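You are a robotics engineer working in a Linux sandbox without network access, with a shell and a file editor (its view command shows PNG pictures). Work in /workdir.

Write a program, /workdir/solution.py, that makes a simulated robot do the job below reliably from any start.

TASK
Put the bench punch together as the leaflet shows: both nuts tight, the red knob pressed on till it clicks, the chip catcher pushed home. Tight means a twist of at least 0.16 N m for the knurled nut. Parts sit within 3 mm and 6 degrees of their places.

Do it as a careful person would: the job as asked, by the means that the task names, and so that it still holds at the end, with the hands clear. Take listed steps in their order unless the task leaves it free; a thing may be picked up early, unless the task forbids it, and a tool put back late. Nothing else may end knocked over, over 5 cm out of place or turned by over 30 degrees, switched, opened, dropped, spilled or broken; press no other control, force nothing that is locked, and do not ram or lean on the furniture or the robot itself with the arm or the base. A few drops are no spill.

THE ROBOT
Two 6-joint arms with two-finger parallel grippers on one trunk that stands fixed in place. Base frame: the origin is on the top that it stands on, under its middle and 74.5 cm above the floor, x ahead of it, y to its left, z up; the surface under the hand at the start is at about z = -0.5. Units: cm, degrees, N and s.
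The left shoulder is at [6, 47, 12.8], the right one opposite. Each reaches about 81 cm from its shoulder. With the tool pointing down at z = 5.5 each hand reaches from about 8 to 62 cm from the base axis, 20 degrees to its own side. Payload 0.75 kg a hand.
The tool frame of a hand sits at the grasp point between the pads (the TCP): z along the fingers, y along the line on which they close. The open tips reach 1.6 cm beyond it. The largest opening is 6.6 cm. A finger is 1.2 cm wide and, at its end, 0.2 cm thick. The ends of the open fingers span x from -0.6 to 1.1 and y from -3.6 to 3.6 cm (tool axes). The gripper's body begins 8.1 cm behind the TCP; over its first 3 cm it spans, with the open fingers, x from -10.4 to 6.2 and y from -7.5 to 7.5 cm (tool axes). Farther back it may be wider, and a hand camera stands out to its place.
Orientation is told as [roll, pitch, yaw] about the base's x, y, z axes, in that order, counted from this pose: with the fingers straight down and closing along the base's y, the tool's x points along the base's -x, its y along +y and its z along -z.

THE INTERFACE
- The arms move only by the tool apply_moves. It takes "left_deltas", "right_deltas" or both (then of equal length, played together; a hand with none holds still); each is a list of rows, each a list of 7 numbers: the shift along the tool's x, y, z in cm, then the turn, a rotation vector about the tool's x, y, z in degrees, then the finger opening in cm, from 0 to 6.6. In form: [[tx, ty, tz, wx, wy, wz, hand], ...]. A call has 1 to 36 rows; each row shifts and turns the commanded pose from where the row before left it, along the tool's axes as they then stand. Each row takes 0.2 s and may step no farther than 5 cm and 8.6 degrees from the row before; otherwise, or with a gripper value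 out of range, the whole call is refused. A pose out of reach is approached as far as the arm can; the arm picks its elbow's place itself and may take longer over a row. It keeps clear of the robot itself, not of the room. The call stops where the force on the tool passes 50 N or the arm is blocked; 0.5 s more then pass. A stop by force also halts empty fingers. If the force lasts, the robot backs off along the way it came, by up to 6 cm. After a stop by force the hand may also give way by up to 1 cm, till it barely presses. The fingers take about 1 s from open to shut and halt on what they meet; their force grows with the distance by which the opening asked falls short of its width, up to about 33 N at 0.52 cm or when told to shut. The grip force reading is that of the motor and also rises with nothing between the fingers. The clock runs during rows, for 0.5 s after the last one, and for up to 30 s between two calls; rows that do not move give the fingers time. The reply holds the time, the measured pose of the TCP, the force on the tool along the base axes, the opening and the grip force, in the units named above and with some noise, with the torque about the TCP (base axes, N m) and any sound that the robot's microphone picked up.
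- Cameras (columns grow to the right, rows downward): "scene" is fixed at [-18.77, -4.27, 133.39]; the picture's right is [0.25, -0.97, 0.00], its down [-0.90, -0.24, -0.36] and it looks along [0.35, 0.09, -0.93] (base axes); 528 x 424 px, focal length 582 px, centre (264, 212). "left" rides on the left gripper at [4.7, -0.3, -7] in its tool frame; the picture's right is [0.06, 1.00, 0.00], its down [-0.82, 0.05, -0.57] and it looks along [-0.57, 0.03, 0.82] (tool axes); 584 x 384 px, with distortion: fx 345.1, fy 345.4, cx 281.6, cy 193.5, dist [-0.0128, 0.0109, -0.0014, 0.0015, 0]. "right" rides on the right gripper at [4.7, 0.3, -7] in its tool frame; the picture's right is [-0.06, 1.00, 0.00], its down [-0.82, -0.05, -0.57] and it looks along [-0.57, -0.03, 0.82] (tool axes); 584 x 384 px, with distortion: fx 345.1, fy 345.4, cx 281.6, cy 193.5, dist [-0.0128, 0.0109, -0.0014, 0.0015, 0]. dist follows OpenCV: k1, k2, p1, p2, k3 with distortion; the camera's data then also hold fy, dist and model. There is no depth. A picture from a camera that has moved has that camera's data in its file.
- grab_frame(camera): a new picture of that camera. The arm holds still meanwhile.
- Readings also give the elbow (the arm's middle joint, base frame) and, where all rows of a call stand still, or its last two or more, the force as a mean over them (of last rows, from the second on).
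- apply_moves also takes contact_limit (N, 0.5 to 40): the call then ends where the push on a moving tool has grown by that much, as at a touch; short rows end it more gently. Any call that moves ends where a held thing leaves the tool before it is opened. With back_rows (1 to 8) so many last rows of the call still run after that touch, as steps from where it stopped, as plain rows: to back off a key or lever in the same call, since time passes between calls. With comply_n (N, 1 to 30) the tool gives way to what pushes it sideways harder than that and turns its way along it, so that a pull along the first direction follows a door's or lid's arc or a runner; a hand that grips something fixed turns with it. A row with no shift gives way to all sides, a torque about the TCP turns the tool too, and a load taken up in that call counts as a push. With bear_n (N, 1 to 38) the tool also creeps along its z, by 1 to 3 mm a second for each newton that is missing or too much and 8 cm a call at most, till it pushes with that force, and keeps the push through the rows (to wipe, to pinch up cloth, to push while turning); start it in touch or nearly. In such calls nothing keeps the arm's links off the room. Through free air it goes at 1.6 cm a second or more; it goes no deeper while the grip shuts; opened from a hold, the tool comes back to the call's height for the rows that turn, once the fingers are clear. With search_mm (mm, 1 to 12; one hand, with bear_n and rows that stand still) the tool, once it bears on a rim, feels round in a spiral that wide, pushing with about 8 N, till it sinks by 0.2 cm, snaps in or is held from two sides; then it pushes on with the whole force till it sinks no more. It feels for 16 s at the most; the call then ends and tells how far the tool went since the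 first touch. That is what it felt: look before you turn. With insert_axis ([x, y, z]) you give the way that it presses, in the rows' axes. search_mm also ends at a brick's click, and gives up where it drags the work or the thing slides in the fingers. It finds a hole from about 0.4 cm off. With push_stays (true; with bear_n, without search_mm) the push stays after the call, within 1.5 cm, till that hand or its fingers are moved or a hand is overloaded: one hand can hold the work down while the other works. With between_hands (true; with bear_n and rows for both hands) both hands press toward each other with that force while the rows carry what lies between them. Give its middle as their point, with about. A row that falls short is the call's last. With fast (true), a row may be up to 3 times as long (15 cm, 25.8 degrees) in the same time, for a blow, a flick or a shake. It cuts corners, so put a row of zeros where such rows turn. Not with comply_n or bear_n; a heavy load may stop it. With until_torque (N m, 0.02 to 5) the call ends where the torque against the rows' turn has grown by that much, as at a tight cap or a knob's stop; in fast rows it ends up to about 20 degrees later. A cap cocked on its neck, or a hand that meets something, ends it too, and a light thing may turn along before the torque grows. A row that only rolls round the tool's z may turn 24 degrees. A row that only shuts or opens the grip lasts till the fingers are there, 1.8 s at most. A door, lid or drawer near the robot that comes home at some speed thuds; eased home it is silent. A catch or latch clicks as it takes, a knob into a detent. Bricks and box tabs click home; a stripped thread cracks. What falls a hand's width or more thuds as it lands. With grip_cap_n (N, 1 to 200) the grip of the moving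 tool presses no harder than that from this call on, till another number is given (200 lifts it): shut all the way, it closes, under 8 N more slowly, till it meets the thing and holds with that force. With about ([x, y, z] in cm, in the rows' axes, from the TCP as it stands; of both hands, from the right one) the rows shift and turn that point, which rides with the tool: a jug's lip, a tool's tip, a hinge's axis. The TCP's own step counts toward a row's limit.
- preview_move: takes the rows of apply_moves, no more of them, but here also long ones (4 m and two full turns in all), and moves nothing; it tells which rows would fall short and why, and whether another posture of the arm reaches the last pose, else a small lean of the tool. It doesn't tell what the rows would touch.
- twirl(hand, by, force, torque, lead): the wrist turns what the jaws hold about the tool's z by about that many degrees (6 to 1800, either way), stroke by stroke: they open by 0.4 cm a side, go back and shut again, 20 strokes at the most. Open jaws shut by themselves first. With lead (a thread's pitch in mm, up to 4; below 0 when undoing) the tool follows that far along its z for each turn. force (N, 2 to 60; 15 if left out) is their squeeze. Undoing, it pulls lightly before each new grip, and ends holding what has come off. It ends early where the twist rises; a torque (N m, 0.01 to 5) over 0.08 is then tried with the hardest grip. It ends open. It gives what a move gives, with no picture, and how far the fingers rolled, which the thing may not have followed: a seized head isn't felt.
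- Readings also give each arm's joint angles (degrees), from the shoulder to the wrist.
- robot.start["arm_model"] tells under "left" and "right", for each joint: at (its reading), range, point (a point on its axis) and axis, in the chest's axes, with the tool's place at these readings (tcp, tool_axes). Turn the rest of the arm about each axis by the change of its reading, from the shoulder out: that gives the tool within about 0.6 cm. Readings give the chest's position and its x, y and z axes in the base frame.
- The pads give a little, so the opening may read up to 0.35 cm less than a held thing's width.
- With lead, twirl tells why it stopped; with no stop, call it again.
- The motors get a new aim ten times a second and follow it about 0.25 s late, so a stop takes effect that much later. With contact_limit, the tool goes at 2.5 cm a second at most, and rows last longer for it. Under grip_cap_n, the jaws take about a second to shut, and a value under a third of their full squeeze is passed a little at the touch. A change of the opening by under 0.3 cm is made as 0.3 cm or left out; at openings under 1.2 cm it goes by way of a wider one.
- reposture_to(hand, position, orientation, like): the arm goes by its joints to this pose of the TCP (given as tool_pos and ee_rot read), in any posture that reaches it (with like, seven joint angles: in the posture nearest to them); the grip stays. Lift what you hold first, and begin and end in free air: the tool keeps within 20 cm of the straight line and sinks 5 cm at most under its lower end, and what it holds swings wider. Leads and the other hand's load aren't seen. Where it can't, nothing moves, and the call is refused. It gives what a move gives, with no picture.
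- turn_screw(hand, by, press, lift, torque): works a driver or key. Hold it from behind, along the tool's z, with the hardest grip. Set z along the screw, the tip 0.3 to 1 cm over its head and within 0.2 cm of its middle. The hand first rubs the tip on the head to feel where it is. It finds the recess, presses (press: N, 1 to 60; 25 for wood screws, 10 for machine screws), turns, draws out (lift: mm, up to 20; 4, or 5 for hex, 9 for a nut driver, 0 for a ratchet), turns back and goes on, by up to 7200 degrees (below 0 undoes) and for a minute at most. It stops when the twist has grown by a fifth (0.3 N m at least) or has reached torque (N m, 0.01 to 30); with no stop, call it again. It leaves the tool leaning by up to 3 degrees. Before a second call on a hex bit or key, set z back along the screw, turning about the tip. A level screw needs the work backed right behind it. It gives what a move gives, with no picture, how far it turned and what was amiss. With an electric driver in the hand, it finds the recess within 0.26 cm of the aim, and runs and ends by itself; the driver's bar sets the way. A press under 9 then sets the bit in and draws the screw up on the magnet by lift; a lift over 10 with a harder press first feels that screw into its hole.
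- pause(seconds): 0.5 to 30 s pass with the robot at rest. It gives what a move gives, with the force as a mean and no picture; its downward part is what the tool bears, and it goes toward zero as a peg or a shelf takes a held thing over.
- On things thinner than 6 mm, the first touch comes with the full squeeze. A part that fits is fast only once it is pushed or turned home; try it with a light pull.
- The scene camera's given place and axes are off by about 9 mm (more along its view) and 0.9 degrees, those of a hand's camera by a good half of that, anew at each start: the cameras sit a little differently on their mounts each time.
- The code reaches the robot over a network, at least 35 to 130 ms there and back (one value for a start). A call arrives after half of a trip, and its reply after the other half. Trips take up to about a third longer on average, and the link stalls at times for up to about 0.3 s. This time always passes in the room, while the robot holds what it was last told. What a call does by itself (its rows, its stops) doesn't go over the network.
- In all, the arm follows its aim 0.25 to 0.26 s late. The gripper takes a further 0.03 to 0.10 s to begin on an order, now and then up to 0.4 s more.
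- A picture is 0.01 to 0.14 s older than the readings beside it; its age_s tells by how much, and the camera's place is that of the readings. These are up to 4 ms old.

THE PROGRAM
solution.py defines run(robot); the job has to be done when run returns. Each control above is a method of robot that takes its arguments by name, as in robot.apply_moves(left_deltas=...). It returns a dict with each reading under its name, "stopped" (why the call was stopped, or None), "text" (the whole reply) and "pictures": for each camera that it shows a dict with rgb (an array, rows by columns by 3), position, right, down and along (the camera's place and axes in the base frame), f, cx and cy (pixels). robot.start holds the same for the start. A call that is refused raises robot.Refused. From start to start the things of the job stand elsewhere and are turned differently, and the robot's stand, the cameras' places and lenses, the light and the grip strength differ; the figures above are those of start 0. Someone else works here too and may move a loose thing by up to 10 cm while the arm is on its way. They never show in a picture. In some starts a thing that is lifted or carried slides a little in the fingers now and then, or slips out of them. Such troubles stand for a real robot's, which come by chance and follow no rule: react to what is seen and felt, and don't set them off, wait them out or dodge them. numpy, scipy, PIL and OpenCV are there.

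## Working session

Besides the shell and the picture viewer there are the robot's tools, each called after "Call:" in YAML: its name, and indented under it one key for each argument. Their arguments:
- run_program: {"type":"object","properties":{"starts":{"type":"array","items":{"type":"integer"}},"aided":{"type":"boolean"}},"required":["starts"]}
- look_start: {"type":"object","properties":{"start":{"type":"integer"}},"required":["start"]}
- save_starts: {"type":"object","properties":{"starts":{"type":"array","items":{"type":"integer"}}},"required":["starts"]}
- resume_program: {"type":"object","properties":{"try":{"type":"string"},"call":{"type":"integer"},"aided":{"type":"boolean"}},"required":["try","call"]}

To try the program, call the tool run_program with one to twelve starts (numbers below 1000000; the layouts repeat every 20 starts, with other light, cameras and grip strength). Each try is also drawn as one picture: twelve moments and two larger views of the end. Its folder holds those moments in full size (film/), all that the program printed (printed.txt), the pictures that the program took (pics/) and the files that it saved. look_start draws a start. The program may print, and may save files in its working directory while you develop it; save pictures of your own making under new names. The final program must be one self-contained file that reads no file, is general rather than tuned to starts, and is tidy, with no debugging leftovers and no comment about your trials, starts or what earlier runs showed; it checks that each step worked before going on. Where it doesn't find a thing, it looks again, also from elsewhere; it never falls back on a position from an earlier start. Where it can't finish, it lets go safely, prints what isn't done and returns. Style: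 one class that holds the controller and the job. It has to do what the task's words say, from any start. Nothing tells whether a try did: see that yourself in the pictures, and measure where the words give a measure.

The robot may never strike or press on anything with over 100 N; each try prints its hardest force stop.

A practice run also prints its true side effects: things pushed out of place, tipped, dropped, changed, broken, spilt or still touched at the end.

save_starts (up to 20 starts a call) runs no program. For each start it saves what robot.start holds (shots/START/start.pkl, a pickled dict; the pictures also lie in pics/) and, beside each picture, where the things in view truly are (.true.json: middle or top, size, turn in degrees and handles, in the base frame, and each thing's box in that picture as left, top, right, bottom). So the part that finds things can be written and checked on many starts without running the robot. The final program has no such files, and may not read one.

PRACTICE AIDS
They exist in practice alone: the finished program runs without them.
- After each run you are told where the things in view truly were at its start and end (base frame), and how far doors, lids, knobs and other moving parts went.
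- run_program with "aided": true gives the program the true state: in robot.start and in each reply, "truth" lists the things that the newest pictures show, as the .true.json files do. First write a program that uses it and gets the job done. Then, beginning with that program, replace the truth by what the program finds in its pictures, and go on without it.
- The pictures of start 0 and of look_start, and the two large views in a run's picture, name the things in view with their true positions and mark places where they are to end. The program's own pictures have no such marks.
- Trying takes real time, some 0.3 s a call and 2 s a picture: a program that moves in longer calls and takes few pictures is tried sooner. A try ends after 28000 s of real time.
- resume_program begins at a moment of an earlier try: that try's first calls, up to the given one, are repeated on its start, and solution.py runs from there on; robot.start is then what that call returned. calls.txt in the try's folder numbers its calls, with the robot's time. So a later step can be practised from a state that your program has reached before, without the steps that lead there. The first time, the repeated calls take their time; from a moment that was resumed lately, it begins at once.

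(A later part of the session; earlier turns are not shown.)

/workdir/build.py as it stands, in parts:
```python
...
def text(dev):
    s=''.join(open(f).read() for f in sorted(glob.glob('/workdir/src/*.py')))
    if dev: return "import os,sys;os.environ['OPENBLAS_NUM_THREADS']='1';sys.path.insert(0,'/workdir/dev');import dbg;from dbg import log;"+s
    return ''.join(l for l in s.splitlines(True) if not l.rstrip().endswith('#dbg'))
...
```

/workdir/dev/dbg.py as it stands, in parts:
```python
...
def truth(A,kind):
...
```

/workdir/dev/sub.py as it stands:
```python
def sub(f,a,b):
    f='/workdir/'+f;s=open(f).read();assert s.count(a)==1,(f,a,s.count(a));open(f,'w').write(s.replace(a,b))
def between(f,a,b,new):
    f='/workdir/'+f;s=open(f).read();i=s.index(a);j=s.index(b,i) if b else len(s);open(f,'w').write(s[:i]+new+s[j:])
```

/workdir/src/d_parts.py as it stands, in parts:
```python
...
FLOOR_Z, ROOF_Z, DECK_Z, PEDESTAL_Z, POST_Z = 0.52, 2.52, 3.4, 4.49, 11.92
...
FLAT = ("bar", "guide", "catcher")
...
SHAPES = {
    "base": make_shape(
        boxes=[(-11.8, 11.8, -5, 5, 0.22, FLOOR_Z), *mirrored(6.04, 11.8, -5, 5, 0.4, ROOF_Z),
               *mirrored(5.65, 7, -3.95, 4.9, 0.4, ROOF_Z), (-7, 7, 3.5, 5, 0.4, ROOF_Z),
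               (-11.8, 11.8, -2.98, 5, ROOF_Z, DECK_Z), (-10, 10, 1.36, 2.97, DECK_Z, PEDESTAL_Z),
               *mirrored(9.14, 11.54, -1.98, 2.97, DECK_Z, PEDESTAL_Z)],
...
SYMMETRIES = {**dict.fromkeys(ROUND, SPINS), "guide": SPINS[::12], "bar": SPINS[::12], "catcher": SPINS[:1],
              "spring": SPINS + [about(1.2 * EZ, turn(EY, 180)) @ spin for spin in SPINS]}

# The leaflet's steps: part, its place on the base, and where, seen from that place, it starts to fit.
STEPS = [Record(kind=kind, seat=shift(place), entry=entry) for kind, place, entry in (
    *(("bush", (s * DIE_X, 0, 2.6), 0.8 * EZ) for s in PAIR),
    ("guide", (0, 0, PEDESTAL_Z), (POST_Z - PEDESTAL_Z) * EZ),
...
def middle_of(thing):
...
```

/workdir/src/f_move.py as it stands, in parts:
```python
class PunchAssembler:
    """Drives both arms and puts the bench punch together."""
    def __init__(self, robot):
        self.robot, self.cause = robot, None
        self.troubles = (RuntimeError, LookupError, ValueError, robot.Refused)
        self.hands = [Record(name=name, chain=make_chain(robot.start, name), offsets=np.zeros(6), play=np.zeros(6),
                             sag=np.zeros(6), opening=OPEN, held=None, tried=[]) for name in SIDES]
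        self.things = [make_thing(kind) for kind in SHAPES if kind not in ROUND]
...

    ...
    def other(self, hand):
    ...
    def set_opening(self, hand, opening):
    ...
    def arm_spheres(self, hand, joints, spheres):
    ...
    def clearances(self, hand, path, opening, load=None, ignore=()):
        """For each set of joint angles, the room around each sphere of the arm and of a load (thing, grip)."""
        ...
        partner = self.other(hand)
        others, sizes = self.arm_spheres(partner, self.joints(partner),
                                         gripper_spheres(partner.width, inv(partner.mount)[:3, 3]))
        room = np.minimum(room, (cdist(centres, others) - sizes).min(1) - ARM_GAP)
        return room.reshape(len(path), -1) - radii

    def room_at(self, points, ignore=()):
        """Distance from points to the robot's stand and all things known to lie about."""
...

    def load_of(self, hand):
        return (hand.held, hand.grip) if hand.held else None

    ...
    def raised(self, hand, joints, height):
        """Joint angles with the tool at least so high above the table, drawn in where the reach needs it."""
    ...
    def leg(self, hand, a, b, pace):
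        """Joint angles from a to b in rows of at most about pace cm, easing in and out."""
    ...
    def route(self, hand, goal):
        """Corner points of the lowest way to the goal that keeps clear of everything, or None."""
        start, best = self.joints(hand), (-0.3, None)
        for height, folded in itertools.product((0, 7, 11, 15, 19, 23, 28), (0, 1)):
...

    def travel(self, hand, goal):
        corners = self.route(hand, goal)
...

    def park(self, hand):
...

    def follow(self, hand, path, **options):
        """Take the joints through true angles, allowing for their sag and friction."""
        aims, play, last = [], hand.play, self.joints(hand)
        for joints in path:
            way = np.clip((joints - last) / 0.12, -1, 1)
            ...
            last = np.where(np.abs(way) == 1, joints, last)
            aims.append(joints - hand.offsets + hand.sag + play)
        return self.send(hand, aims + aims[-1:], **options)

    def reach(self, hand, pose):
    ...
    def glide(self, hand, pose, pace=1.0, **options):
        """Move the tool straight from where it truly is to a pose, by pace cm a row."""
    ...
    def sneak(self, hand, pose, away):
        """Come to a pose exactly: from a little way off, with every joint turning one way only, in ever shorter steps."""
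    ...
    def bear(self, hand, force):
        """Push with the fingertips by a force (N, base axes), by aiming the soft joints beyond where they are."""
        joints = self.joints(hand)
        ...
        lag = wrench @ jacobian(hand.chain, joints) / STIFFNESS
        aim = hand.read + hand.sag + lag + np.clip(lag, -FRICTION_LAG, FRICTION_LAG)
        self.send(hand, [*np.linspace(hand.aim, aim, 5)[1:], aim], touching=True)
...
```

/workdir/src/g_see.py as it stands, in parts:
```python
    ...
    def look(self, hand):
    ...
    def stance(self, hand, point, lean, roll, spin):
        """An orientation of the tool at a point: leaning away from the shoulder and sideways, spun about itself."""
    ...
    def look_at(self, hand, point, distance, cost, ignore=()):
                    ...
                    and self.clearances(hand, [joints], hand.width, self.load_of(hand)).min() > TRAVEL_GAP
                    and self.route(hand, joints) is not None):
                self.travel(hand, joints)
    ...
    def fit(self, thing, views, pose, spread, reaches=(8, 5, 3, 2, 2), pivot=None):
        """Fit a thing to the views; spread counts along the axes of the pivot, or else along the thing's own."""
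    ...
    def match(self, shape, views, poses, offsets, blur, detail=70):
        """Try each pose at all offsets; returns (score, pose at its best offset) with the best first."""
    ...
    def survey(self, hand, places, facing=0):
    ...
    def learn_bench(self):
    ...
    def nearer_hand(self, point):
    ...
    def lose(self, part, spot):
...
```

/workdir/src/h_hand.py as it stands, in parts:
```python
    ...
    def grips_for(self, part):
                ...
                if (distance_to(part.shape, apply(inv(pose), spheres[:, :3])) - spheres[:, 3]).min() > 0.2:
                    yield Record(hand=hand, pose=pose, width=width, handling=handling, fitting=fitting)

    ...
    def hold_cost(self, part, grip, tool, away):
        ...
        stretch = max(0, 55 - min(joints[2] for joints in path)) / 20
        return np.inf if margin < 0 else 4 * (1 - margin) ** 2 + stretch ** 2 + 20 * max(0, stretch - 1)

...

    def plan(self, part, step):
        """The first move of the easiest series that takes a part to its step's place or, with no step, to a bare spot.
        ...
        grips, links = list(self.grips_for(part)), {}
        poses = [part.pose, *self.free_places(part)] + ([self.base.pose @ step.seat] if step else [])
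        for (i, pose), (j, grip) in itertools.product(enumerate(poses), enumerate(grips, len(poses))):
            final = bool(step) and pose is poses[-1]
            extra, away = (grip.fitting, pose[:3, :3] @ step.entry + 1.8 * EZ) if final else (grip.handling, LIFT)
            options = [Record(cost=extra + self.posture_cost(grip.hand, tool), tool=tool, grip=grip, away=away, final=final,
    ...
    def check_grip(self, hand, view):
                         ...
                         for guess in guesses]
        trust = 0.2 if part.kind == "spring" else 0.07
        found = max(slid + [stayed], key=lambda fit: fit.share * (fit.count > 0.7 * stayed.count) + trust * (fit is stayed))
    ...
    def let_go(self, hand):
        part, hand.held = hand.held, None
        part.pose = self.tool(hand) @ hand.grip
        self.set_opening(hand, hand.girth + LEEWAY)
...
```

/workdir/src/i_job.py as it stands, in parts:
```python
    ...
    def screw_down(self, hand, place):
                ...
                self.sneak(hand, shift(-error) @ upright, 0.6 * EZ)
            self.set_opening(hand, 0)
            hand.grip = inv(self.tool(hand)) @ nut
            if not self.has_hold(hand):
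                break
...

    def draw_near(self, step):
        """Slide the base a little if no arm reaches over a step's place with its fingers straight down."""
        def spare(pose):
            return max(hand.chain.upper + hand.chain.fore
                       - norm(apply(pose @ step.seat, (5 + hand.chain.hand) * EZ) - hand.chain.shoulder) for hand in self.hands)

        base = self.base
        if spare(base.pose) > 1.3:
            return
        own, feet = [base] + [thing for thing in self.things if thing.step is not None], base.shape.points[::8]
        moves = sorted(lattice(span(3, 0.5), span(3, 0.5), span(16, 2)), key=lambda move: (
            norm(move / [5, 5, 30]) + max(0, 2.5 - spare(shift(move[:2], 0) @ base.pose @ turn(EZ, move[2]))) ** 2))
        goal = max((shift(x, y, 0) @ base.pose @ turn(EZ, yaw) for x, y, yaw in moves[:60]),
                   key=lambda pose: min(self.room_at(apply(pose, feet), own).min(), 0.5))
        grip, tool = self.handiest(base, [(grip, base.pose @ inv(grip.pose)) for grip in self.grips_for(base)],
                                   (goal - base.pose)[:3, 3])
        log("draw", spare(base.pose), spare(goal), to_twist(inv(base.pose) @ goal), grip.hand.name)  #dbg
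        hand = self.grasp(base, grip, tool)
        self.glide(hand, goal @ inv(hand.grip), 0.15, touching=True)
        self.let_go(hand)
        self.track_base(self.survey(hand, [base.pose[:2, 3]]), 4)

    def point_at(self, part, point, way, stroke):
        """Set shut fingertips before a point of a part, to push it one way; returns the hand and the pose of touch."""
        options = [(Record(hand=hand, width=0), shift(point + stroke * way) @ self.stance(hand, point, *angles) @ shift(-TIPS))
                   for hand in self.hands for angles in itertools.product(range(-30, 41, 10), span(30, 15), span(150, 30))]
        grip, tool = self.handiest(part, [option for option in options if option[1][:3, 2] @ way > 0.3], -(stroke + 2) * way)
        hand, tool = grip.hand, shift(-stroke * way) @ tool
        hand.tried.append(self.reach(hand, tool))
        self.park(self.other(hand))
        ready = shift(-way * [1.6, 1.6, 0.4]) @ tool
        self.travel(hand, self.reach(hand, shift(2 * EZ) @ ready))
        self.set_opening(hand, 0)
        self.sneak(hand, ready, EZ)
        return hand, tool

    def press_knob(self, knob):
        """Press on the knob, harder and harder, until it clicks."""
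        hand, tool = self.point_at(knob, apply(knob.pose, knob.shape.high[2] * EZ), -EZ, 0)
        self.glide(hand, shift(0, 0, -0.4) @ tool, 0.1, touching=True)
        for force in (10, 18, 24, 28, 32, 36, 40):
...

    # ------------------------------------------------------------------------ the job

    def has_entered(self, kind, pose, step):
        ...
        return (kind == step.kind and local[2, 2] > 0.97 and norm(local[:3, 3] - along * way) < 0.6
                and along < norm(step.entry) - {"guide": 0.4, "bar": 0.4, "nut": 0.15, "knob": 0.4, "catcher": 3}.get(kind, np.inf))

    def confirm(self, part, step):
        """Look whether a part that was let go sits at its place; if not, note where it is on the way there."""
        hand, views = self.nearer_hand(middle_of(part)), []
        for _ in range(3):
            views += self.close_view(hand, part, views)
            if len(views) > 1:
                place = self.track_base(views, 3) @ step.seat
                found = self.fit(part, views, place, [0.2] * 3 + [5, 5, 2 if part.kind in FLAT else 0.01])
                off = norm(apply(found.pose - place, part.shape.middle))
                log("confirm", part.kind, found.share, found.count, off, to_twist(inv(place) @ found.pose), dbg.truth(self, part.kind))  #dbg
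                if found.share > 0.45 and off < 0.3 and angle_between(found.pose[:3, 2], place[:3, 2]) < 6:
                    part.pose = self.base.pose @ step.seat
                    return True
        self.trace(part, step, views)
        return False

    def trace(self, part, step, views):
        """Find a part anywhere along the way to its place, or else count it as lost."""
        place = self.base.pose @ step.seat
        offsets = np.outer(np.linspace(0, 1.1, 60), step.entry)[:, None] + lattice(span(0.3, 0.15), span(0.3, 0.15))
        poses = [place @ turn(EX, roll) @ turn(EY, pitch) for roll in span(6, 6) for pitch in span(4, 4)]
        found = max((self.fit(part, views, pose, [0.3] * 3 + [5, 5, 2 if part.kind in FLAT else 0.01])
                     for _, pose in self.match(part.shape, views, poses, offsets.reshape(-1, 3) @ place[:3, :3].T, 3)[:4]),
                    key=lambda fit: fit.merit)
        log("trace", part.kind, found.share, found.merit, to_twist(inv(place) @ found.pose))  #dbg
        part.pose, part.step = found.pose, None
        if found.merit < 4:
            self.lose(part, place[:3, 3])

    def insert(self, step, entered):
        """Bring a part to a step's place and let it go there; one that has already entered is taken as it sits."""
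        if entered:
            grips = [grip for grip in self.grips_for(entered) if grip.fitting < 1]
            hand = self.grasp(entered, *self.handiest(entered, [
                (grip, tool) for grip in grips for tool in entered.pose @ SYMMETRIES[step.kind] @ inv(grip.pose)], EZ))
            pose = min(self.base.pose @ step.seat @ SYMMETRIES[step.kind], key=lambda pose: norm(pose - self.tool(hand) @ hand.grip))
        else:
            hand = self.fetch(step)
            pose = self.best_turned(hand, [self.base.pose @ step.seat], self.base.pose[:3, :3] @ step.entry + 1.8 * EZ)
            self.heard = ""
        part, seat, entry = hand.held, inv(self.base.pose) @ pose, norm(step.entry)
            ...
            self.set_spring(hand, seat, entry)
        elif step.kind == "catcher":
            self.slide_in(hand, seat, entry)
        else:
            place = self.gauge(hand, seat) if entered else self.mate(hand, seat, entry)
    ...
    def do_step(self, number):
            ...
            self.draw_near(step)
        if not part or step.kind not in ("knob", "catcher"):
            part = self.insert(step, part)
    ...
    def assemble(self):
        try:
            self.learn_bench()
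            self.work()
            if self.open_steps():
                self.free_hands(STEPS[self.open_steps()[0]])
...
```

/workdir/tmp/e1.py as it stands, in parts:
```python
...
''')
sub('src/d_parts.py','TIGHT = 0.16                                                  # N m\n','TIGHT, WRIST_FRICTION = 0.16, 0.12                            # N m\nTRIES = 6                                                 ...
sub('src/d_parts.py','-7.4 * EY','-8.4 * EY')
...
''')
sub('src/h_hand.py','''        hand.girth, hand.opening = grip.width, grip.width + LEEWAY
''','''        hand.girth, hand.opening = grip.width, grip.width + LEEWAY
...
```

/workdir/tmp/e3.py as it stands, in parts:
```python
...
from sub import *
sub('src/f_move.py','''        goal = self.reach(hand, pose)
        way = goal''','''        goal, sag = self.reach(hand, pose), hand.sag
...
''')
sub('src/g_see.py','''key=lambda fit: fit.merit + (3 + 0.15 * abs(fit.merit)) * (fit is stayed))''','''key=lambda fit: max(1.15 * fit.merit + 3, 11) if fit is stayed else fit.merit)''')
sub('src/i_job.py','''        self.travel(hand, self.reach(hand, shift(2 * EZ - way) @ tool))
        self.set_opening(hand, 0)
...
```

```bash
cd /workdir && cat > tmp/e4.py <<'E'
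import sys;sys.path.insert(0,'/workdir/dev')
from sub import *
F='src/f_move.py'
sub(F,'''    def load_of(self, hand):''','''    def fouls_stand(self, hand, joints, opening):
        """Whether the robot would stop short of a posture so as to keep clear of its own body."""
        centres, radii = self.arm_spheres(hand, joints, gripper_spheres(opening, inv(hand.mount)[:3, 3]))
        if (distance_to(STAND, centres) - radii).min() > 4:
            return False
        poses = [forward(hand.chain, aim) for aim in np.linspace(hand.aim, joints - hand.offsets + [0, 0, 0.7, 0, -0.7, 0], 6)]
        rows = [[*to_twist(inv(a) @ b).tolist(), float(min(opening, OPEN))] for a, b in zip(poses, poses[1:])]
        return " %d (row" % len(rows) in self.robot.preview_move(**{hand.name + "_deltas": rows})["text"]

    def load_of(self, hand):''')
sub(F,'''        others, sizes = self.arm_spheres(partner, self.joints(partner),
                                         gripper_spheres(partner.width, inv(partner.mount)[:3, 3]))
        room = np.minimum(room, (cdist(centres, others) - sizes).min(1) - ARM_GAP)
''','''        for joints in [self.joints(partner), *partner.bound_for]:
            others, sizes = self.arm_spheres(partner, joints, gripper_spheres(partner.width, inv(partner.mount)[:3, 3]))
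            room = np.minimum(room, (cdist(centres, others) - sizes).min(1) - ARM_GAP)
''')
sub(F,'held=None, tried=[])','held=None, tried=[], bound_for=[])')
between(F,'        start, best = self.joints(hand), (-0.3, None)','    def travel','''        start, best = self.joints(hand), (-np.inf, None)
        for detour, height in [*itertools.product(range(2), HEIGHTS), *itertools.product(range(2, 5), HEIGHTS)]:
            a, b = self.raised(hand, start, height), self.raised(hand, goal, height)
            folded = self.raised(hand, (a + b) / 2 + [0, -18, 26, 0, -8, 0], height)
            corners = [start, a, (a, folded, np.r_[a[:5], b[5]], np.r_[b[:5], a[5]], np.r_[folded[:5], b[5]])[detour], b, goal]
            path = [start] + [joints for a, b in zip(corners, corners[1:]) for joints in self.leg(hand, a, b, 2.0)]
            room = self.clearances(hand, path, hand.width, self.load_of(hand)).min(1)
            gone = np.r_[0, np.cumsum(np.abs(np.diff(path, axis=0)).max(1))]
            wanted = np.minimum(TRAVEL_GAP, np.minimum(room[0] + 0.04 * gone, room[-1] + 0.04 * (gone[-1] - gone)) - 0.1)
            spare = (room - wanted).min()
            if spare >= 0:
                return corners
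            if np.all(room > np.minimum(wanted - 0.3, 0.9)):
                best = max(best, (spare, corners), key=lambda option: option[0])
        return best[1]

''')
sub(F,'[*itertools.product(range(2), HEIGHTS), *itertools.product(range(2, 5), HEIGHTS)]:','''sorted(itertools.product(range(5), (0, 7, 11, 15, 19, 23, 28)),
                                     key=lambda way: (way[0] > 1, way[1])):''')
sub(F,'''    def follow(self, hand, path, **options):
        """Take the joints through true angles, allowing for their sag and friction."""
        aims, play, last = [], hand.play, self.joints(hand)
''','''    def strain(self, hand, force):
        """How far the soft joints must be aimed beyond where they are for the fingertips to push by a force (N)."""
        wrench = np.r_[force, np.cross(self.tool(hand)[:3, :3] @ PADS, force)] / 100
        return wrench @ jacobian(hand.chain, self.joints(hand)) / STIFFNESS

    def follow(self, hand, path, force=(0, 0, 0), **options):
        """Take the joints through true angles, allowing for their sag and friction and for a force to push with."""
        aims, play, last, strain = [], hand.play, self.joints(hand), self.strain(hand, force)
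''')
sub(F,'hand.sag + play)\n','hand.sag + play + strain)\n')
between(F,'        """Push with the fingertips by a force','        aim = hand.read + hand.sag + lag','''        """Stay in place and push with the fingertips by a force (N, base axes)."""
        joints = self.joints(hand)  #dbg
        lag = self.strain(hand, force)
''')
sub('src/g_see.py','''                    and self.route(hand, joints) is not None):''','''                    and self.route(hand, joints) is not None and not self.fouls_stand(hand, joints, OPEN)):''')
H='src/h_hand.py'
sub(H,'''        return np.inf if margin < 0 else 4 * (1 - margin) ** 2 + stretch ** 2 + 20 * max(0, stretch - 1)''','''        if margin < 0 or self.fouls_stand(hand, path[0], grip.width + LEEWAY):
            return np.inf
        return 4 * (1 - margin) ** 2 + stretch ** 2 + 20 * max(0, stretch - 1)''')
sub(H,'''                    yield Record(hand=hand, pose=pose, width=width, handling=handling, fitting=fitting)''','''                    blind = part.kind == "catcher" and pose[0, 1] > 0
                    yield Record(hand=hand, pose=pose, width=width, handling=handling, fitting=fitting + 1.5 * blind)''')
sub(H,'([self.base.pose @ step.seat] if step else [])','([self.base.pose @ shift(step.short) @ step.seat] if step else [])')
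sub(H,'(grip.fitting, pose[:3, :3] @ step.entry + 1.8 * EZ) if final','(grip.fitting, self.way_out(step)) if final')
sub(H,'''    def plan(self, part, step):''','''    def way_out(self, step):
        """From the deepest place to which a part has to be led back to where it is first offered up."""
        return self.base.pose[:3, :3] @ (step.entry * [1, 1.1, 1] - step.short) + 1.8 * EZ

    def plan(self, part, step):''')
sub(H,'trust = 0.2 if part.kind == "spring" else 0.07','trust = 0.2 if part.kind in ("spring", "catcher") else 0.07')
sub('src/d_parts.py','''it starts to fit.
STEPS = [Record(kind=kind, seat=shift(place), entry=entry) for''','''it starts to fit.
# The catcher may at first be left short of its place, and taken the rest of the way with a new grip.
STEPS = [Record(kind=kind, seat=shift(place), entry=entry, short=entry * [0, 0.5, 0]) for''')
J='src/i_job.py'
between(J,'    def draw_near','    # ------------------------------------------------------------------------ the job','''    def draw_near(self, step):
        """Draw one end of the base a little nearer if no arm reaches over a step's place with its fingers straight down."""
        def spare(pose):
            return max(hand.chain.upper + hand.chain.fore
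                       - norm(apply(pose @ step.seat, (5 + hand.chain.hand) * EZ) - hand.chain.shoulder) for hand in self.hands)

        def cost(pose):
            return (np.abs(to_twist(inv(self.home) @ pose) / [4, 4, 1, 1, 1, 25]) ** 3).sum() + max(0, 2.5 - spare(pose)) ** 2 / 8

        base, end = self.base, step.seat[0, 3]
        own, feet = [base] + [thing for thing in self.things if thing.step is not None], base.shape.points[::8]
        for _ in range(2):
            if spare(base.pose) > 1.2:
                return
            goals = sorted((base.pose @ shift(x, 0, 0) @ about(-0.8 * end * EX, turn(EZ, yaw))
                            for x in span(3.5, 0.5) for yaw in span(20, 1)), key=cost)
            goal = min(goals[:40], key=lambda pose: cost(pose) - min(self.room_at(apply(pose, feet), own).min(), 0.5))
            grips = [grip for grip in self.grips_for(base) if apply(inv(grip.pose), PADS)[0] * end > 0]
            hand = self.grasp(base, *self.handiest(base, [(grip, base.pose @ inv(grip.pose)) for grip in grips],
                                                   apply(goal - base.pose, end * EX)))
            log("draw", spare(goal), to_twist(inv(self.home) @ goal), hand.name)  #dbg
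            for _ in range(2):
                self.glide(hand, goal @ inv(hand.grip), 0.15, touching=True,
                           force=2 * unit(apply(goal - self.tool(hand) @ hand.grip, end * EX) * [1, 1, 0]))
            self.bear(hand, 0 * EZ)
            self.let_go(hand)
            self.track_base(self.survey(hand, [base.pose[:2, 3]]), 4)
            log("drawn", spare(base.pose), to_twist(inv(self.home) @ base.pose))  #dbg

    def touch(self, thing, hands, points):
        """Set the shut fingertips of one of the hands down on the handiest of some points of a thing."""
        stances = itertools.product(hands, apply(thing.pose, points), range(0, 36, 7), span(12, 12), span(150, 30))
        options = [(Record(hand=hand, width=0), shift(point) @ self.stance(hand, point, *angles) @ shift(-TIPS))
                   for hand, point, *angles in stances]
        grip, tool = self.handiest(None, [(grip, shift(0, 0, 0.6) @ tool) for grip, tool in options], 2 * EZ)
        hand = grip.hand
        hand.tried.append(self.reach(hand, tool))
        self.set_opening(hand, 0) if self.clearances(hand, [self.joints(hand)], 0).min() > 0.5 else None
        self.travel(hand, self.reach(hand, shift(0, 0, 2) @ tool))
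        self.set_opening(hand, 0)
        self.sneak(hand, tool, EZ)
        self.glide(hand, shift(0, 0, -1) @ tool, 0.15, touching=True)
        return hand

    def lift_off(self, hand):
        self.bear(hand, 0 * EZ)
        self.glide(hand, shift(0, 0, 2.6) @ self.tool(hand), 0.3)

    def press_knob(self, knob):
        """Press on the knob, harder and harder, until it clicks."""
        hand = self.nearer_hand(middle_of(knob))
        self.park(self.other(hand))
        self.touch(knob, [hand], [knob.shape.high[2] * EZ])
        for force in (10, 18, 24, 28, 32, 36, 40):
            if not self.clicked():
                self.bear(hand, -force * EZ)
        self.lift_off(hand)
        if not self.clicked():
            raise RuntimeError("the knob did not click")

    def clicked(self):
        return "snap" in self.heard or "click" in self.heard

    def drive(self, hand, pose, way, most):
        """Take the held part one way to a pose in short steps; where it sticks, push ever harder, up to most N."""
        tool = pose @ inv(hand.grip)
        force, short = 0, (tool - self.tool(hand))[:3, 3] @ way
        while short > 0.3 and force <= most:
            self.glide(hand, shift(-max(short - 0.9, 0) * way) @ tool, 0.2, touching=True, force=force * way)
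            before, short = short, (tool - self.tool(hand))[:3, 3] @ way
            log("  drive", force, short, (self.tool(hand) - tool)[:3, 3] + short * way, np.array(self.reply[hand.name + "_wrist_force"]), self.tool(self.other(hand))[:3, 3])  #dbg
            force += 3 * (short > before - 0.3)
        if force:
            self.bear(hand, 0 * way)

    def slide_in(self, hand, seat, step, entered):
        """Push the catcher into its tight slot as far as this grip allows, while the other hand holds the base down.

        It comes with its far end dipped, so that this end keeps to the slot's floor.
        """
        dipped = shift(step.entry) @ about(hand.held.shape.high[1] * EY, turn(EX, -5))
        if not entered:
            self.carry(hand, self.base.pose @ seat @ shift(0, -0.8, 1.6) @ dipped)
        place, grip = self.gauge(hand, seat), Record(hand=hand, width=hand.girth)
        way = place[:3, 1]
        goal = next((pose for pose in (place @ shift(0, 1.5, 0), place @ shift(step.short / 2))
                     if self.hold_cost(None, grip, shift(-1.5 * way) @ pose @ inv(hand.grip), -way) < 2.5), place @ shift(step.short))
        hand.bound_for = [self.reach(hand, goal @ inv(hand.grip))]
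        helper = self.touch(self.base, [self.other(hand)], [(x, 4.1, DECK_Z) for x in span(10.5, 3.5)])
        self.bear(helper, -25 * EZ)
        for attempt in range(4):
            if attempt or not entered:
                self.sneak(hand, place @ shift(0, -0.5, 0.8) @ dipped @ inv(hand.grip), 0.7 * EZ)
                for ahead, up in ((0.6, 0.7), (0.8, -0.3 - 0.1 * attempt)):
                    self.glide(hand, place @ shift(0, ahead, up) @ dipped @ inv(hand.grip), 0.15, touching=True)
                self.drive(hand, place @ shift(0, 2.4, -0.5) @ dipped, way, 3)
            self.drive(hand, goal, way, 21)
            log("  slid", to_twist(inv(place) @ self.tool(hand) @ hand.grip), self.look(hand) and dbg.truth(self, "catcher"))  #dbg
            if self.gaps(hand, place)[0, 1] > step.entry[1] + 3.2:
                break
            self.drive(hand, place @ shift(step.entry - 0.8 * EY), -way, 21)
            self.glide(hand, shift(0, 0, 2) @ self.tool(hand), 0.3, touching=True)
            place = self.gauge(hand, seat)
        self.lift_off(helper)
        if not self.has_entered("catcher", self.tool(hand) @ hand.grip, step):
            raise RuntimeError("the catcher would not go in")

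''')
sub(J,'''        self.set_opening(hand, 0) if self.clearances(hand, [self.joints(hand)], 0).min() > 0.5 else None
        self.travel(hand, self.reach(hand, shift(0, 0, 2) @ tool))
        self.set_opening(hand, 0)
''','''        self.set_opening(hand, 0)
        self.travel(hand, self.reach(hand, shift(0, 0, 2) @ tool))
''')
sub(J,'"catcher": 3}','"catcher": 1.5}')
sub(J,'''            grips = [grip for grip in self.grips_for(entered) if grip.fitting < 1]
            hand = self.grasp(entered, *self.handiest(entered, [
                (grip, tool) for grip in grips for tool in entered.pose @ SYMMETRIES[step.kind] @ inv(grip.pose)], EZ))
''','''            options = [(grip, tool) for grip in self.grips_for(entered) if grip.fitting < 2
                       for tool in entered.pose @ SYMMETRIES[step.kind] @ inv(grip.pose)]
            hand = self.grasp(entered, *self.handiest(entered, options, (self.base.pose @ step.seat - entered.pose)[:3, 3]))
''')
sub(J,'''self.best_turned(hand, [self.base.pose @ step.seat], self.base.pose[:3, :3] @ step.entry + 1.8 * EZ)
''','''self.best_turned(hand, [self.base.pose @ step.seat @ shift(step.short)], self.way_out(step)) @ shift(-step.short)
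''')
sub(J,'self.slide_in(hand, seat, entry)','self.slide_in(hand, seat, step, entered)')
sub(J,'''step.kind not in ("knob", "catcher"):''','''step.kind != "knob":''')
sub(J,'''        if step.kind == "catcher":
            self.push_catcher(part, self.base.pose @ step.seat)
''','')
sub(J,'''            self.learn_bench()
''','''            self.learn_bench()
            self.home = self.base.pose
''')
sub(F,'self.robot, self.cause = robot, None','self.robot, self.cause, self.home = robot, None, None')
sub(H,'''        part, hand.held = hand.held, None
''','''        part, hand.held, hand.bound_for = hand.held, None, []
''')
between(J,'    def confirm(self','    def insert(self','''    def confirm(self, part, step):
        """Look whether a part that was let go sits at its place; if not, note where it is on the way there."""
        hand, views = self.nearer_hand(middle_of(part)), []
        for _ in range(3):
            views += self.close_view(hand, part, views)
            if len(views) > 1:
                place = self.track_base(views, 3) @ step.seat
                found = self.trace(part, place, step.entry, views)
                off = norm(apply(found.pose - place, part.shape.middle))
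                log("confirm", part.kind, found.share, found.merit, off, to_twist(inv(place) @ found.pose), dbg.truth(self, part.kind))  #dbg
                if found.share > 0.45 and off < 0.3 and angle_between(found.pose[:3, 2], place[:3, 2]) < 6:
                    part.pose = self.base.pose @ step.seat
                    return True
        if len(views) > 1 and found.merit > 4:
            part.pose, part.step = found.pose, None
        else:
            self.lose(part, middle_of(part))
        return False

    def trace(self, part, place, entry, views):
        """The best fit of a part at its place or anywhere along the way there."""
        offsets = np.outer(np.linspace(-0.2, 1.1, 60), entry)[:, None] + lattice(span(0.3, 0.15), span(0.3, 0.15))
        poses = [place @ turn(EX, roll) @ turn(EY, pitch) for roll in span(6, 6) for pitch in span(4, 4)]
        guesses = [pose for _, pose in self.match(part.shape, views, poses, offsets.reshape(-1, 3) @ place[:3, :3].T, 3)[:4]]
        seated, *others = [self.fit(part, views, pose, [0.2] * 3 + [5, 5, 2 if part.kind in FLAT else 0.01])
                           for pose in [place] + guesses]
        log("  trace", *["%.0f:%.1f" % (fit.merit, norm(apply(fit.pose - place, part.shape.middle))) for fit in [seated] + others])  #dbg
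        return max([seated] + others, key=lambda fit: 1.25 * fit.merit + 2 if fit is seated else fit.merit)

''')
E
python3 tmp/e4.py; cat > dev/x_cat.py <<'E'
def run(robot):
    robot=dbg.Spy(robot);A=PunchAssembler(robot);dbg._S['A']=A
    global TRIES
    TRIES=3
    o=A.open_steps;A.open_steps=lambda:[n for n in o() if n==11]
    r=A.room_at
    def room(points,ignore=()):
        d=r(points,ignore)
        if A.home is not None and A.base.pose is not None and not any(t is A.base for t in ignore):
            for s in (2,7,8,9,10): d=np.minimum(d,distance_to(SHAPES[STEPS[s].kind],apply(inv(A.base.pose@STEPS[s].seat),points)))
        return d
    A.room_at=room
    try:
        A.assemble()
        for n in (8,9): A.draw_near(STEPS[n])
        for h in A.hands: A.park(h)
    except Exception: log(dbg.trace());print('EXC')
E
python3 build.py dev x_cat
```

```text
1813 lines
```

Call:
run_program:
  starts: [0,13,27,29]
  aided: true

```text
start 0: the program ran to its end; ended at 301 s after 128 calls; force stops 0; side effects: none; picture: runs/026_start0/film.png
truly, at the start (base frame, cm): bench punch base middle [31.2, 5.2, 5.4], turned 178.0 degrees; chip catcher middle [26.9, 46.1, 1.2], turned -37.0 degrees; guide block middle [45.5, 35.6, 2.2], turned -88.0 degrees; press bar middle [37.9, 35.2, 2.3], turned -88.0 degrees; die bush middle [22.0, -19.5, 1.1], turned -13.0 degrees; punch spring middle [41.4, -25.4, 1.5], turned -176.0 degrees; cutter pin middle [24.7, -24.1, 2.6], turned -132.0 degrees; die bush middle [35.0, -19.0, 1.2], turned 79.0 degrees; punch spring middle [43.8, -9.1, 0.7], turned 133.0 degrees; cutter pin middle [40.6, -20.7, 2.6], turned 80.0 degrees; knurled nut middle [22.7, -9.1, 0.2], turned -113.0 degrees;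 knurled nut middle [32.1, -11.3, 0.6], turned 56.0 degrees; palm knob middle [26.6, 29.7, 1.6], turned 29.0 degrees; punch parts board middle [35.2, -20.6, 1.3], turned -92.0 degrees; punch bar board middle [35.7, 35.1, 0.4], turned -88.0 degrees; punch leaflet middle [62.3, 17.1, 12.7], turned -92.0 degrees
truly, at the end (base frame, cm): bench punch base middle [31.6, 4.7, 5.4], turned 164.0 degrees; chip catcher middle [33.0, 11.4, 0.9], turned 172.0 degrees; guide block middle [45.5, 35.6, 2.2], turned -88.0 degrees; press bar middle [37.9, 35.2, 2.3], turned -88.0 degrees; die bush middle [22.0, -19.5, 1.1], turned -13.0 degrees; punch spring middle [41.4, -25.4, 1.5], turned -176.0 degrees; cutter pin middle [24.7, -24.1, 2.6], turned -132.0 degrees; die bush middle [35.0, -19.0, 1.2], turned 79.0 degrees; punch spring middle [43.8, -9.1, 0.7], turned 133.0 degrees; cutter pin middle [40.6, -20.7, 2.6], turned 80.0 degrees; knurled nut middle [22.7, -9.1, 0.2], turned -113.0 degrees; knurled nut middle [32.1, -11.3, 0.6], turned 56.0 degrees; palm knob middle [26.6, 29.7, 1.6], turned 29.0 degrees; punch leaflet middle [62.3, 17.1, 12.7], turned -92.0 degrees; punch parts board middle [35.2, -20.6, 1.3], turned -92.0 degrees; punch bar board middle [35.7, 35.1, 0.4], turned -88.0 degrees
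Stopped, as no clear way for the left arm. Not fitted: catcher.
EXC

start 13: the program ran to its end; ended at 493 s after 259 calls; force stops 0; side effects: pp drawer is still touched; picture: runs/026_start13/film.png
truly, at the start (base frame, cm): bench punch base middle [27.7, -5.5, 5.8], turned 92.0 degrees; chip catcher middle [19.3, 28.9, 1.5], turned 172.0 degrees; guide block middle [37.9, 35.2, 2.1], turned -94.0 degrees; press bar middle [30.9, 24.4, 2.6], turned -81.0 degrees; die bush middle [43.7, -22.2, 1.4], turned -175.0 degrees; punch spring middle [43.4, -30.6, 1.8], turned -48.0 degrees; cutter pin middle [29.8, -33.5, 2.9], turned 151.0 degrees; die bush middle [28.2, -38.5, 1.4], turned -81.0 degrees; punch spring middle [23.3, -29.1, 1.8], turned -6.0 degrees; cutter pin middle [37.2, -22.9, 2.9], turned -47.0 degrees; knurled nut middle [28.8, -29.2, 1.3], turned -34.0 degrees; knurled nut middle [41.8, -37.4, 1.3], turned -73.0 degrees; palm knob middle [22.1, 19.0, 1.9], turned -159.0 degrees; punch parts board middle [36.5, -30.2, 1.6], turned -83.0 degrees; punch bar board middle [28.7, 24.1, 0.7], turned -81.0 degrees; punch leaflet middle [59.7, -4.2, 13.0], turned -84.0 degrees
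truly, at the end (base frame, cm): bench punch base middle [26.0, -6.2, 5.8], turned 83.0 degrees; chip catcher middle [31.3, -53.3, 22.9], turned -13.0 degrees; guide block middle [37.9, 35.2, 2.1], turned -94.0 degrees; press bar middle [30.9, 24.4, 2.6], turned -81.0 degrees; die bush middle [43.7, -22.2, 1.4], turned -175.0 degrees; punch spring middle [43.4, -30.6, 1.8], turned -48.0 degrees; cutter pin middle [29.8, -33.5, 2.9], turned 151.0 degrees; die bush middle [28.2, -38.5, 1.4], turned -81.0 degrees; punch spring middle [23.3, -29.1, 1.8], turned -6.0 degrees; cutter pin middle [37.2, -22.9, 2.9], turned -47.0 degrees; knurled nut middle [28.8, -29.2, 1.3], turned -34.0 degrees; knurled nut middle [41.8, -37.4, 1.3], turned -73.0 degrees; palm knob middle [22.1, 19.0, 1.9], turned -159.0 degrees; punch bar board middle [28.7, 24.1, 0.7], turned -81.0 degrees; punch parts board middle [36.5, -30.2, 1.6], turned -83.0 degrees
Stopped, as no clear way for the right arm. Not fitted: catcher.

start 27: the program ran to its end; ended at 323 s after 150 calls; force stops 1, the hardest at 60 N; side effects: pp knob on the floor; picture: runs/026_start27/film.png
truly, at the start (base frame, cm): bench punch base middle [29.4, 2.9, 5.3], turned -177.0 degrees; chip catcher middle [20.5, 38.1, 1.1], turned -122.0 degrees; guide block middle [41.4, 30.7, 2.1], turned -89.0 degrees; press bar middle [33.8, 30.6, 2.2], turned -89.0 degrees; die bush middle [23.8, -26.4, 1.0], turned 137.0 degrees; punch spring middle [21.1, -18.5, 1.4], turned -30.0 degrees; cutter pin middle [36.1, -19.6, 2.5], turned 167.0 degrees; die bush middle [34.9, -24.9, 1.0], turned 172.0 degrees; punch spring middle [36.9, -28.7, 1.4], turned 153.0 degrees; cutter pin middle [42.5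, -26.5, 2.5], turned 79.0 degrees; knurled nut middle [25.3, -14.6, 0.9], turned -120.0 degrees; knurled nut middle [36.7, -14.1, 0.9], turned 77.0 degrees; palm knob middle [21.9, 20.5, 1.5], turned 65.0 degrees; punch parts board middle [34.5, -21.7, 1.2], turned -88.0 degrees; punch bar board middle [31.6, 30.6, 0.3], turned -89.0 degrees; punch leaflet middle [58.9, 9.8, 12.6], turned -85.0 degrees
truly, at the end (base frame, cm): bench punch base middle [10.6, 18.6, 5.8], turned 180.0 degrees; chip catcher middle [10.0, 23.2, 3.0], turned -160.0 degrees; guide block middle [41.4, 30.7, 2.1], turned -89.0 degrees; press bar middle [33.8, 30.6, 2.2], turned -89.0 degrees; die bush middle [23.8, -26.4, 1.0], turned 137.0 degrees; die bush middle [34.9, -24.9, 1.0], turned 172.0 degrees; punch spring middle [36.9, -28.7, 1.4], turned 153.0 degrees; cutter pin middle [42.5, -26.5, 2.5], turned 79.0 degrees; palm knob middle [45.8, 222.8, -73.3], turned -108.0 degrees; punch bar board middle [31.6, 30.6, 0.3], turned -89.0 degrees; punch parts board middle [34.5, -21.7, 1.2], turned -88.0 degrees
Stopped, as the base is not where it was. Not fitted: catcher.

start 29: the program ran to its end; ended at 295 s after 134 calls; force stops 1, the hardest at 56 N; side effects: none; picture: runs/026_start29/film.png
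truly, at the start (base frame, cm): bench punch base middle [33.1, -1.0, 5.0], turned -180.0 degrees; chip catcher middle [23.9, 27.3, 0.8], turned 91.0 degrees; guide block middle [42.0, 26.5, 1.8], turned -88.0 degrees; press bar middle [34.4, 26.2, 1.9], turned -88.0 degrees; die bush middle [25.0, -34.7, 0.7], turned -153.0 degrees; punch spring middle [30.4, -16.0, -0.1], turned -179.0 degrees; cutter pin middle [29.5, -22.8, 2.2], turned -9.0 degrees; die bush middle [35.0, -19.3, 0.7], turned 87.0 degrees; punch spring middle [38.0, -26.2, 1.1], turned 137.0 degrees; cutter pin middle [39.9, -10.7, 1.4], turned 49.0 degrees; knurled nut middle [19.9, -21.8, 0.1], turned -25.0 degrees; knurled nut middle [21.5, -28.0, 0.6], turned 82.0 degrees; palm knob middle [21.4, 13.9, 1.2], turned -8.0 degrees; punch parts board middle [34.5, -26.3, 0.9], turned -88.0 degrees; punch bar board middle [32.2, 26.1, 0.0], turned -88.0 degrees; punch leaflet middle [59.2, -2.6, 12.3], turned -86.0 degrees
truly, at the end (base frame, cm): bench punch base middle [9.0, 18.4, 5.5], turned -180.0 degrees; chip catcher middle [9.0, 20.9, 1.2], turned -179.0 degrees; guide block middle [40.3, 28.2, 1.8], turned -98.0 degrees; press bar middle [32.8, 29.3, 1.9], turned -98.0 degrees; die bush middle [25.0, -34.7, 0.7], turned -153.0 degrees; punch spring middle [30.4, -16.0, -0.1], turned -179.0 degrees; punch spring middle [38.0, -26.2, 1.1], turned 137.0 degrees; knurled nut middle [19.9, -21.8, 0.1], turned -25.0 degrees; knurled nut middle [21.5, -28.0, 0.6], turned 82.0 degrees; palm knob middle [10.6, 34.1, 0.4], turned 93.0 degrees; punch leaflet middle [59.2, -2.6, 12.3], turned -86.0 degrees; punch parts board middle [34.5, -26.3, 0.9], turned -88.0 degrees; punch bar board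 middle [30.6, 29.6, 0.0], turned -98.0 degrees
Stopped, as the base is not where it was. Not fitted: catcher.
EXC
```

```bash
cd /workdir; cat > dev/lg.sh <<'E'
#!/bin/bash
# lg.sh glob exclude-regex tail
for r in /workdir/runs/$1; do echo == ${r##*/}; grep -v -E "sneak|spot|calibrated|flat|leaflet|stops so far|^ +(File|~|\^|self|raise|return)|${2:-XXX}" $r/log.txt | cut -c1-${4:-160} | tail -${3:-30}; done
E
chmod +x dev/lg.sh; dev/lg.sh '026_start0' bear 50;  dev/lg.sh '026_start[12]*' 'bear|drive|in hand|grip' 22
```

```text
== 026_start0
  62   108   32 bench [0.02 0.05 -0.15 -0.90 -1.05 -1.40] [-0.12 0.04 -0.10 -0.74 0.43 2.04] -0.53 [31.35 5.02] 177.92
  67   151   73 inspect catcher 2 catcher 0.62 52.39 tilt 1.84 [27.32 45.92 0.29] [0.03 -0.02 0.06]
  68   151   73   >> preview_move None every row is in reach
  68   151   73 plan catcher 0.52 l8:1.6 l10:0.2 [31.66 13.69]
  71   164   74   before grip 0.56 99.81 [-0.03 -0.04 -0.02 -0.03 -0.31 0.26]
  76   172   74   gripped catcher 2.29 2.36
  78   175   74   in hand catcher 0.46 42.72 True [0.07 0.02 0.00 -0.16 -0.53 -0.01]
  81   185   74   in hand catcher 0.68 63.52 False [-0.44 -0.05 0.78 0.24 5.34 0.35]
  81   185   74   base 0.53 26.48 True [-0.00 0.06 0.02 -0.03 0.01 -0.02]
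  82   185   77   >> preview_move None every row is in reach
  83   185   78   >> preview_move None every row is in reach
  99   225   79   drive 0 0.97 [-0.06 0.00 0.21] [-5.90 7.30 2.80] [20.39 1.29 4.62]
 100   227   80   drive 0 0.22 [-0.04 0.00 0.20] [-8.30 10.50 5.10] [20.39 1.29 4.62]
 101   229   80   drive 0 7.11 [0.16 -0.01 -0.15] [0.20 3.80 6.10] [20.30 1.17 4.62]
 102   231   80   drive 0 6.96 [0.21 -0.01 -0.16] [-5.40 11.70 1.60] [20.29 1.16 4.62]
 103   233   80   drive 3 6.55 [0.14 -0.01 -0.22] [-1.40 12.90 -1.40] [20.21 1.04 4.61]
 104   234   80   drive 3 6.30 [0.18 -0.01 -0.27] [-3.90 15.60 -0.10] [20.18 1.00 4.61]
 105   236   80   drive 6 5.71 [0.22 -0.01 -0.35] [-0.40 18.40 -2.90] [20.16 0.96 4.62]
 106   238   80   drive 6 5.24 [0.32 -0.01 -0.30] [-0.90 17.80 -3.30] [20.13 0.93 4.62]
 107   240   80   drive 6 4.91 [0.54 -0.02 -0.24] [-1.60 21.30 -1.90] [20.11 0.91 4.62]
 108   242   80   drive 6 4.82 [0.63 -0.02 -0.22] [0.70 20.60 1.20] [20.07 0.90 4.59]
 109   244   80   drive 9 4.39 [0.83 -0.03 -0.21] [1.10 25.80 -2.20] [20.01 0.79 4.60]
 110   246   80   drive 9 4.01 [1.10 -0.04 -0.07] [3.90 23.80 -0.90] [19.98 0.75 4.60]
 111   249   80   drive 9 3.67 [1.29 -0.05 -0.03] [5.20 24.20 1.00] [19.95 0.71 4.61]
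 112   251   80   drive 9 3.45 [1.46 -0.05 -0.00] [4.50 25.20 -2.90] [19.92 0.69 4.61]
 113   254   80   drive 12 2.75 [1.76 -0.06 0.20] [-0.10 -0.70 -3.70] [19.82 0.59 4.65]
 114   257   80   drive 12 1.45 [0.76 -0.03 0.29] [6.50 24.80 -1.80] [19.76 -0.10 4.61]
 115   259   80   drive 12 0.77 [1.05 -0.04 0.36] [6.30 28.10 -1.00] [19.49 -0.17 4.62]
 116   261   80   drive 12 0.53 [1.16 -0.04 0.39] [5.80 33.60 4.60] [19.33 -0.13 4.61]
 117   263   80   drive 15 0.16 [1.31 -0.05 0.35] [3.60 -2.80 1.90] [18.94 -0.12 4.63]
 119   265   80   slid [-1.42 1.52 0.68 4.45 -0.81 2.09] TRUE [-1.87 -6.37 1.80]t4 y167 base [-1.65 -5.52 0.03]
 121   269   80 TROUBLE 11 the catcher would not go in
 122   272   81 TROUBLE 11 no clear way for the left arm
 123   277   83 TROUBLE 11 no clear way for the left arm
 124   281   84 GAVE UP Traceback (most recent call last):
RuntimeError: no clear way for the left arm

 128   300   86   before grip 0.13 23.02 [0.06 -0.01 -0.00 -0.03 0.01 0.35]
 128   300   86 Traceback (most recent call last):
    for n in (8,9): A.draw_near(STEPS[n])
    hand = self.grasp(base, *self.handiest(base, [(grip, base.pose @ inv(grip.pose)) for grip in grips],
                                           apply(goal - base.pose, end * EX)))
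RuntimeError: the base is no longer where it was seen

== 026_start13
 217   411   81   trace -1:0.2 46:1.2 48:1.2 31:1.2 43:1.2
 217   411   81 confirm catcher 0.74 47.87 1.23 [0.04 -1.24 0.16 -1.29 -1.67 0.12] TRUE [-0.06 -2.31 1.60]t1 y86 base [-0.34 -0.50 0.12]
 219   413   82   base 0.80 1291.49 True [-0.01 0.01 0.06 -0.21 0.03 -0.07]
 219   413   82   trace -1:0.2 70:1.2 72:1.2 76:1.2 72:1.2
 219   413   82 confirm catcher 0.77 76.38 1.24 [0.07 -1.24 0.18 -1.17 -1.59 0.17] TRUE [-0.06 -2.31 1.60]t1 y86 base [-0.32 -0.49 0.12]
 227   426   83   base 0.71 122.86 True [0.04 0.16 0.02 0.13 0.02 0.06]
 243   462   87   slid [0.61 2.36 0.81 5.27 -0.68 -2.71] TRUE [-0.06 -2.31 1.70]t1 y81 base [-3.57 0.46 0.12]
 245   466   87 TROUBLE 11 the catcher would not go in
 247   469   87   >> preview_move None every row is in reach
 248   469   87   >> preview_move None every row is in reach
 249   469   87   >> preview_move None every row is in reach
 250   469   87   >> preview_move None every row is in reach
 251   469   87   >> preview_move None every row is in reach
 251   469   89 TROUBLE 11 no clear way for the right arm
 253   475   90   >> preview_move None every row is in reach
 254   475   90   >> preview_move None every row is in reach
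 255   475   90   >> preview_move None every row is in reach
 256   475   90   >> preview_move None every row is in reach
 257   475   90   >> preview_move None every row is in reach
 257   475   91 GAVE UP Traceback (most recent call last):
RuntimeError: no clear way for the right arm

== 026_start27
  62   107   34 bench [1.62 0.11 0.28 -3.29 0.32 0.71] [-0.06 -0.06 0.06 1.00 -1.11 0.91] -0.74 [29.59 2.92] -176.20
  67   149   52 inspect catcher 2 catcher 0.62 42.22 tilt 0.38 [20.24 37.94 -0.02] [-0.14 -0.02 -0.12]
  68   149   53   >> preview_move None every row is in reach
  69   149   53   >> preview_move None every row is in reach
  69   149   53 plan catcher 3.49 l10:1.5 l9:1.5 l9:1.5 l9:0.2 [9.00 17.06]
  88   188   54 inspect catcher 2 catcher 0.73 71.33 tilt 1.06 [9.04 14.00 -0.65] [0.00 -0.04 0.03]
  88   188   55 plan catcher 0.53 l10:1.6 l9:0.2 [29.01 11.57]
  99   210   55   base 0.77 70.63 True [0.10 0.02 0.03 -0.04 -0.06 0.07]
 100   210   60   >> preview_move None every row is in reach
 135   282   60   slid [-1.22 1.26 0.28 2.39 -0.70 0.72] TRUE [-0.25 -2.29 1.60]t0 y176 base [0.41 -1.89 0.14]
 137   286   60 TROUBLE 11 the catcher would not go in
 139   289   61   >> apply_moves None heard: thud
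 141   297   61   >> apply_moves None heard: thud, thud
 147   315   62   base 0.01 9.14 True [-0.11 0.03 0.01 -0.04 -0.05 -0.11]
 147   315   62 TROUBLE 11 the base is not where it was
 149   317   63   base 0.00 2.70 True [-0.01 -0.03 0.00 0.03 -0.02 -0.06]
 149   317   63 TROUBLE 11 the base is not where it was
== 026_start29
  62   104   33 bench [0.91 -0.59 0.48 -4.26 -0.87 1.59] [-0.01 0.43 -0.01 -1.54 1.98 -1.65] -1.09 [32.89 -1.36] 179.71
  67   146   54 inspect catcher 2 catcher 0.58 45.27 tilt 0.81 [23.83 27.01 -0.07] [-0.04 0.02 0.13]
  67   146   55 plan catcher 0.70 l9:1.8 l9:0.2 [32.93 7.32]
  78   168   56   base 0.78 75.00 True [0.01 0.08 0.03 -0.02 0.13 -0.20]
 117   247   62   slid [-1.01 1.54 0.35 5.47 -4.10 2.94] TRUE [-0.18 -2.30 1.60]t1 y174 base [0.62 -1.76 0.19]
 119   252   62 TROUBLE 11 the catcher would not go in
 129   278   65   base 0.00 3.85 True [-0.03 0.02 0.00 -0.01 -0.00 -0.03]
 129   278   65 TROUBLE 11 the base is not where it was
 131   280   66   base 0.01 4.54 True [-0.03 0.05 -0.00 -0.03 -0.02 -0.10]
 131   280   66 TROUBLE 11 the base is not where it was
 134   295   66 Traceback (most recent call last):
    for n in (8,9): A.draw_near(STEPS[n])
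                                           apply(goal - base.pose, end * EX)))
RuntimeError: the base is no longer where it was seen
```

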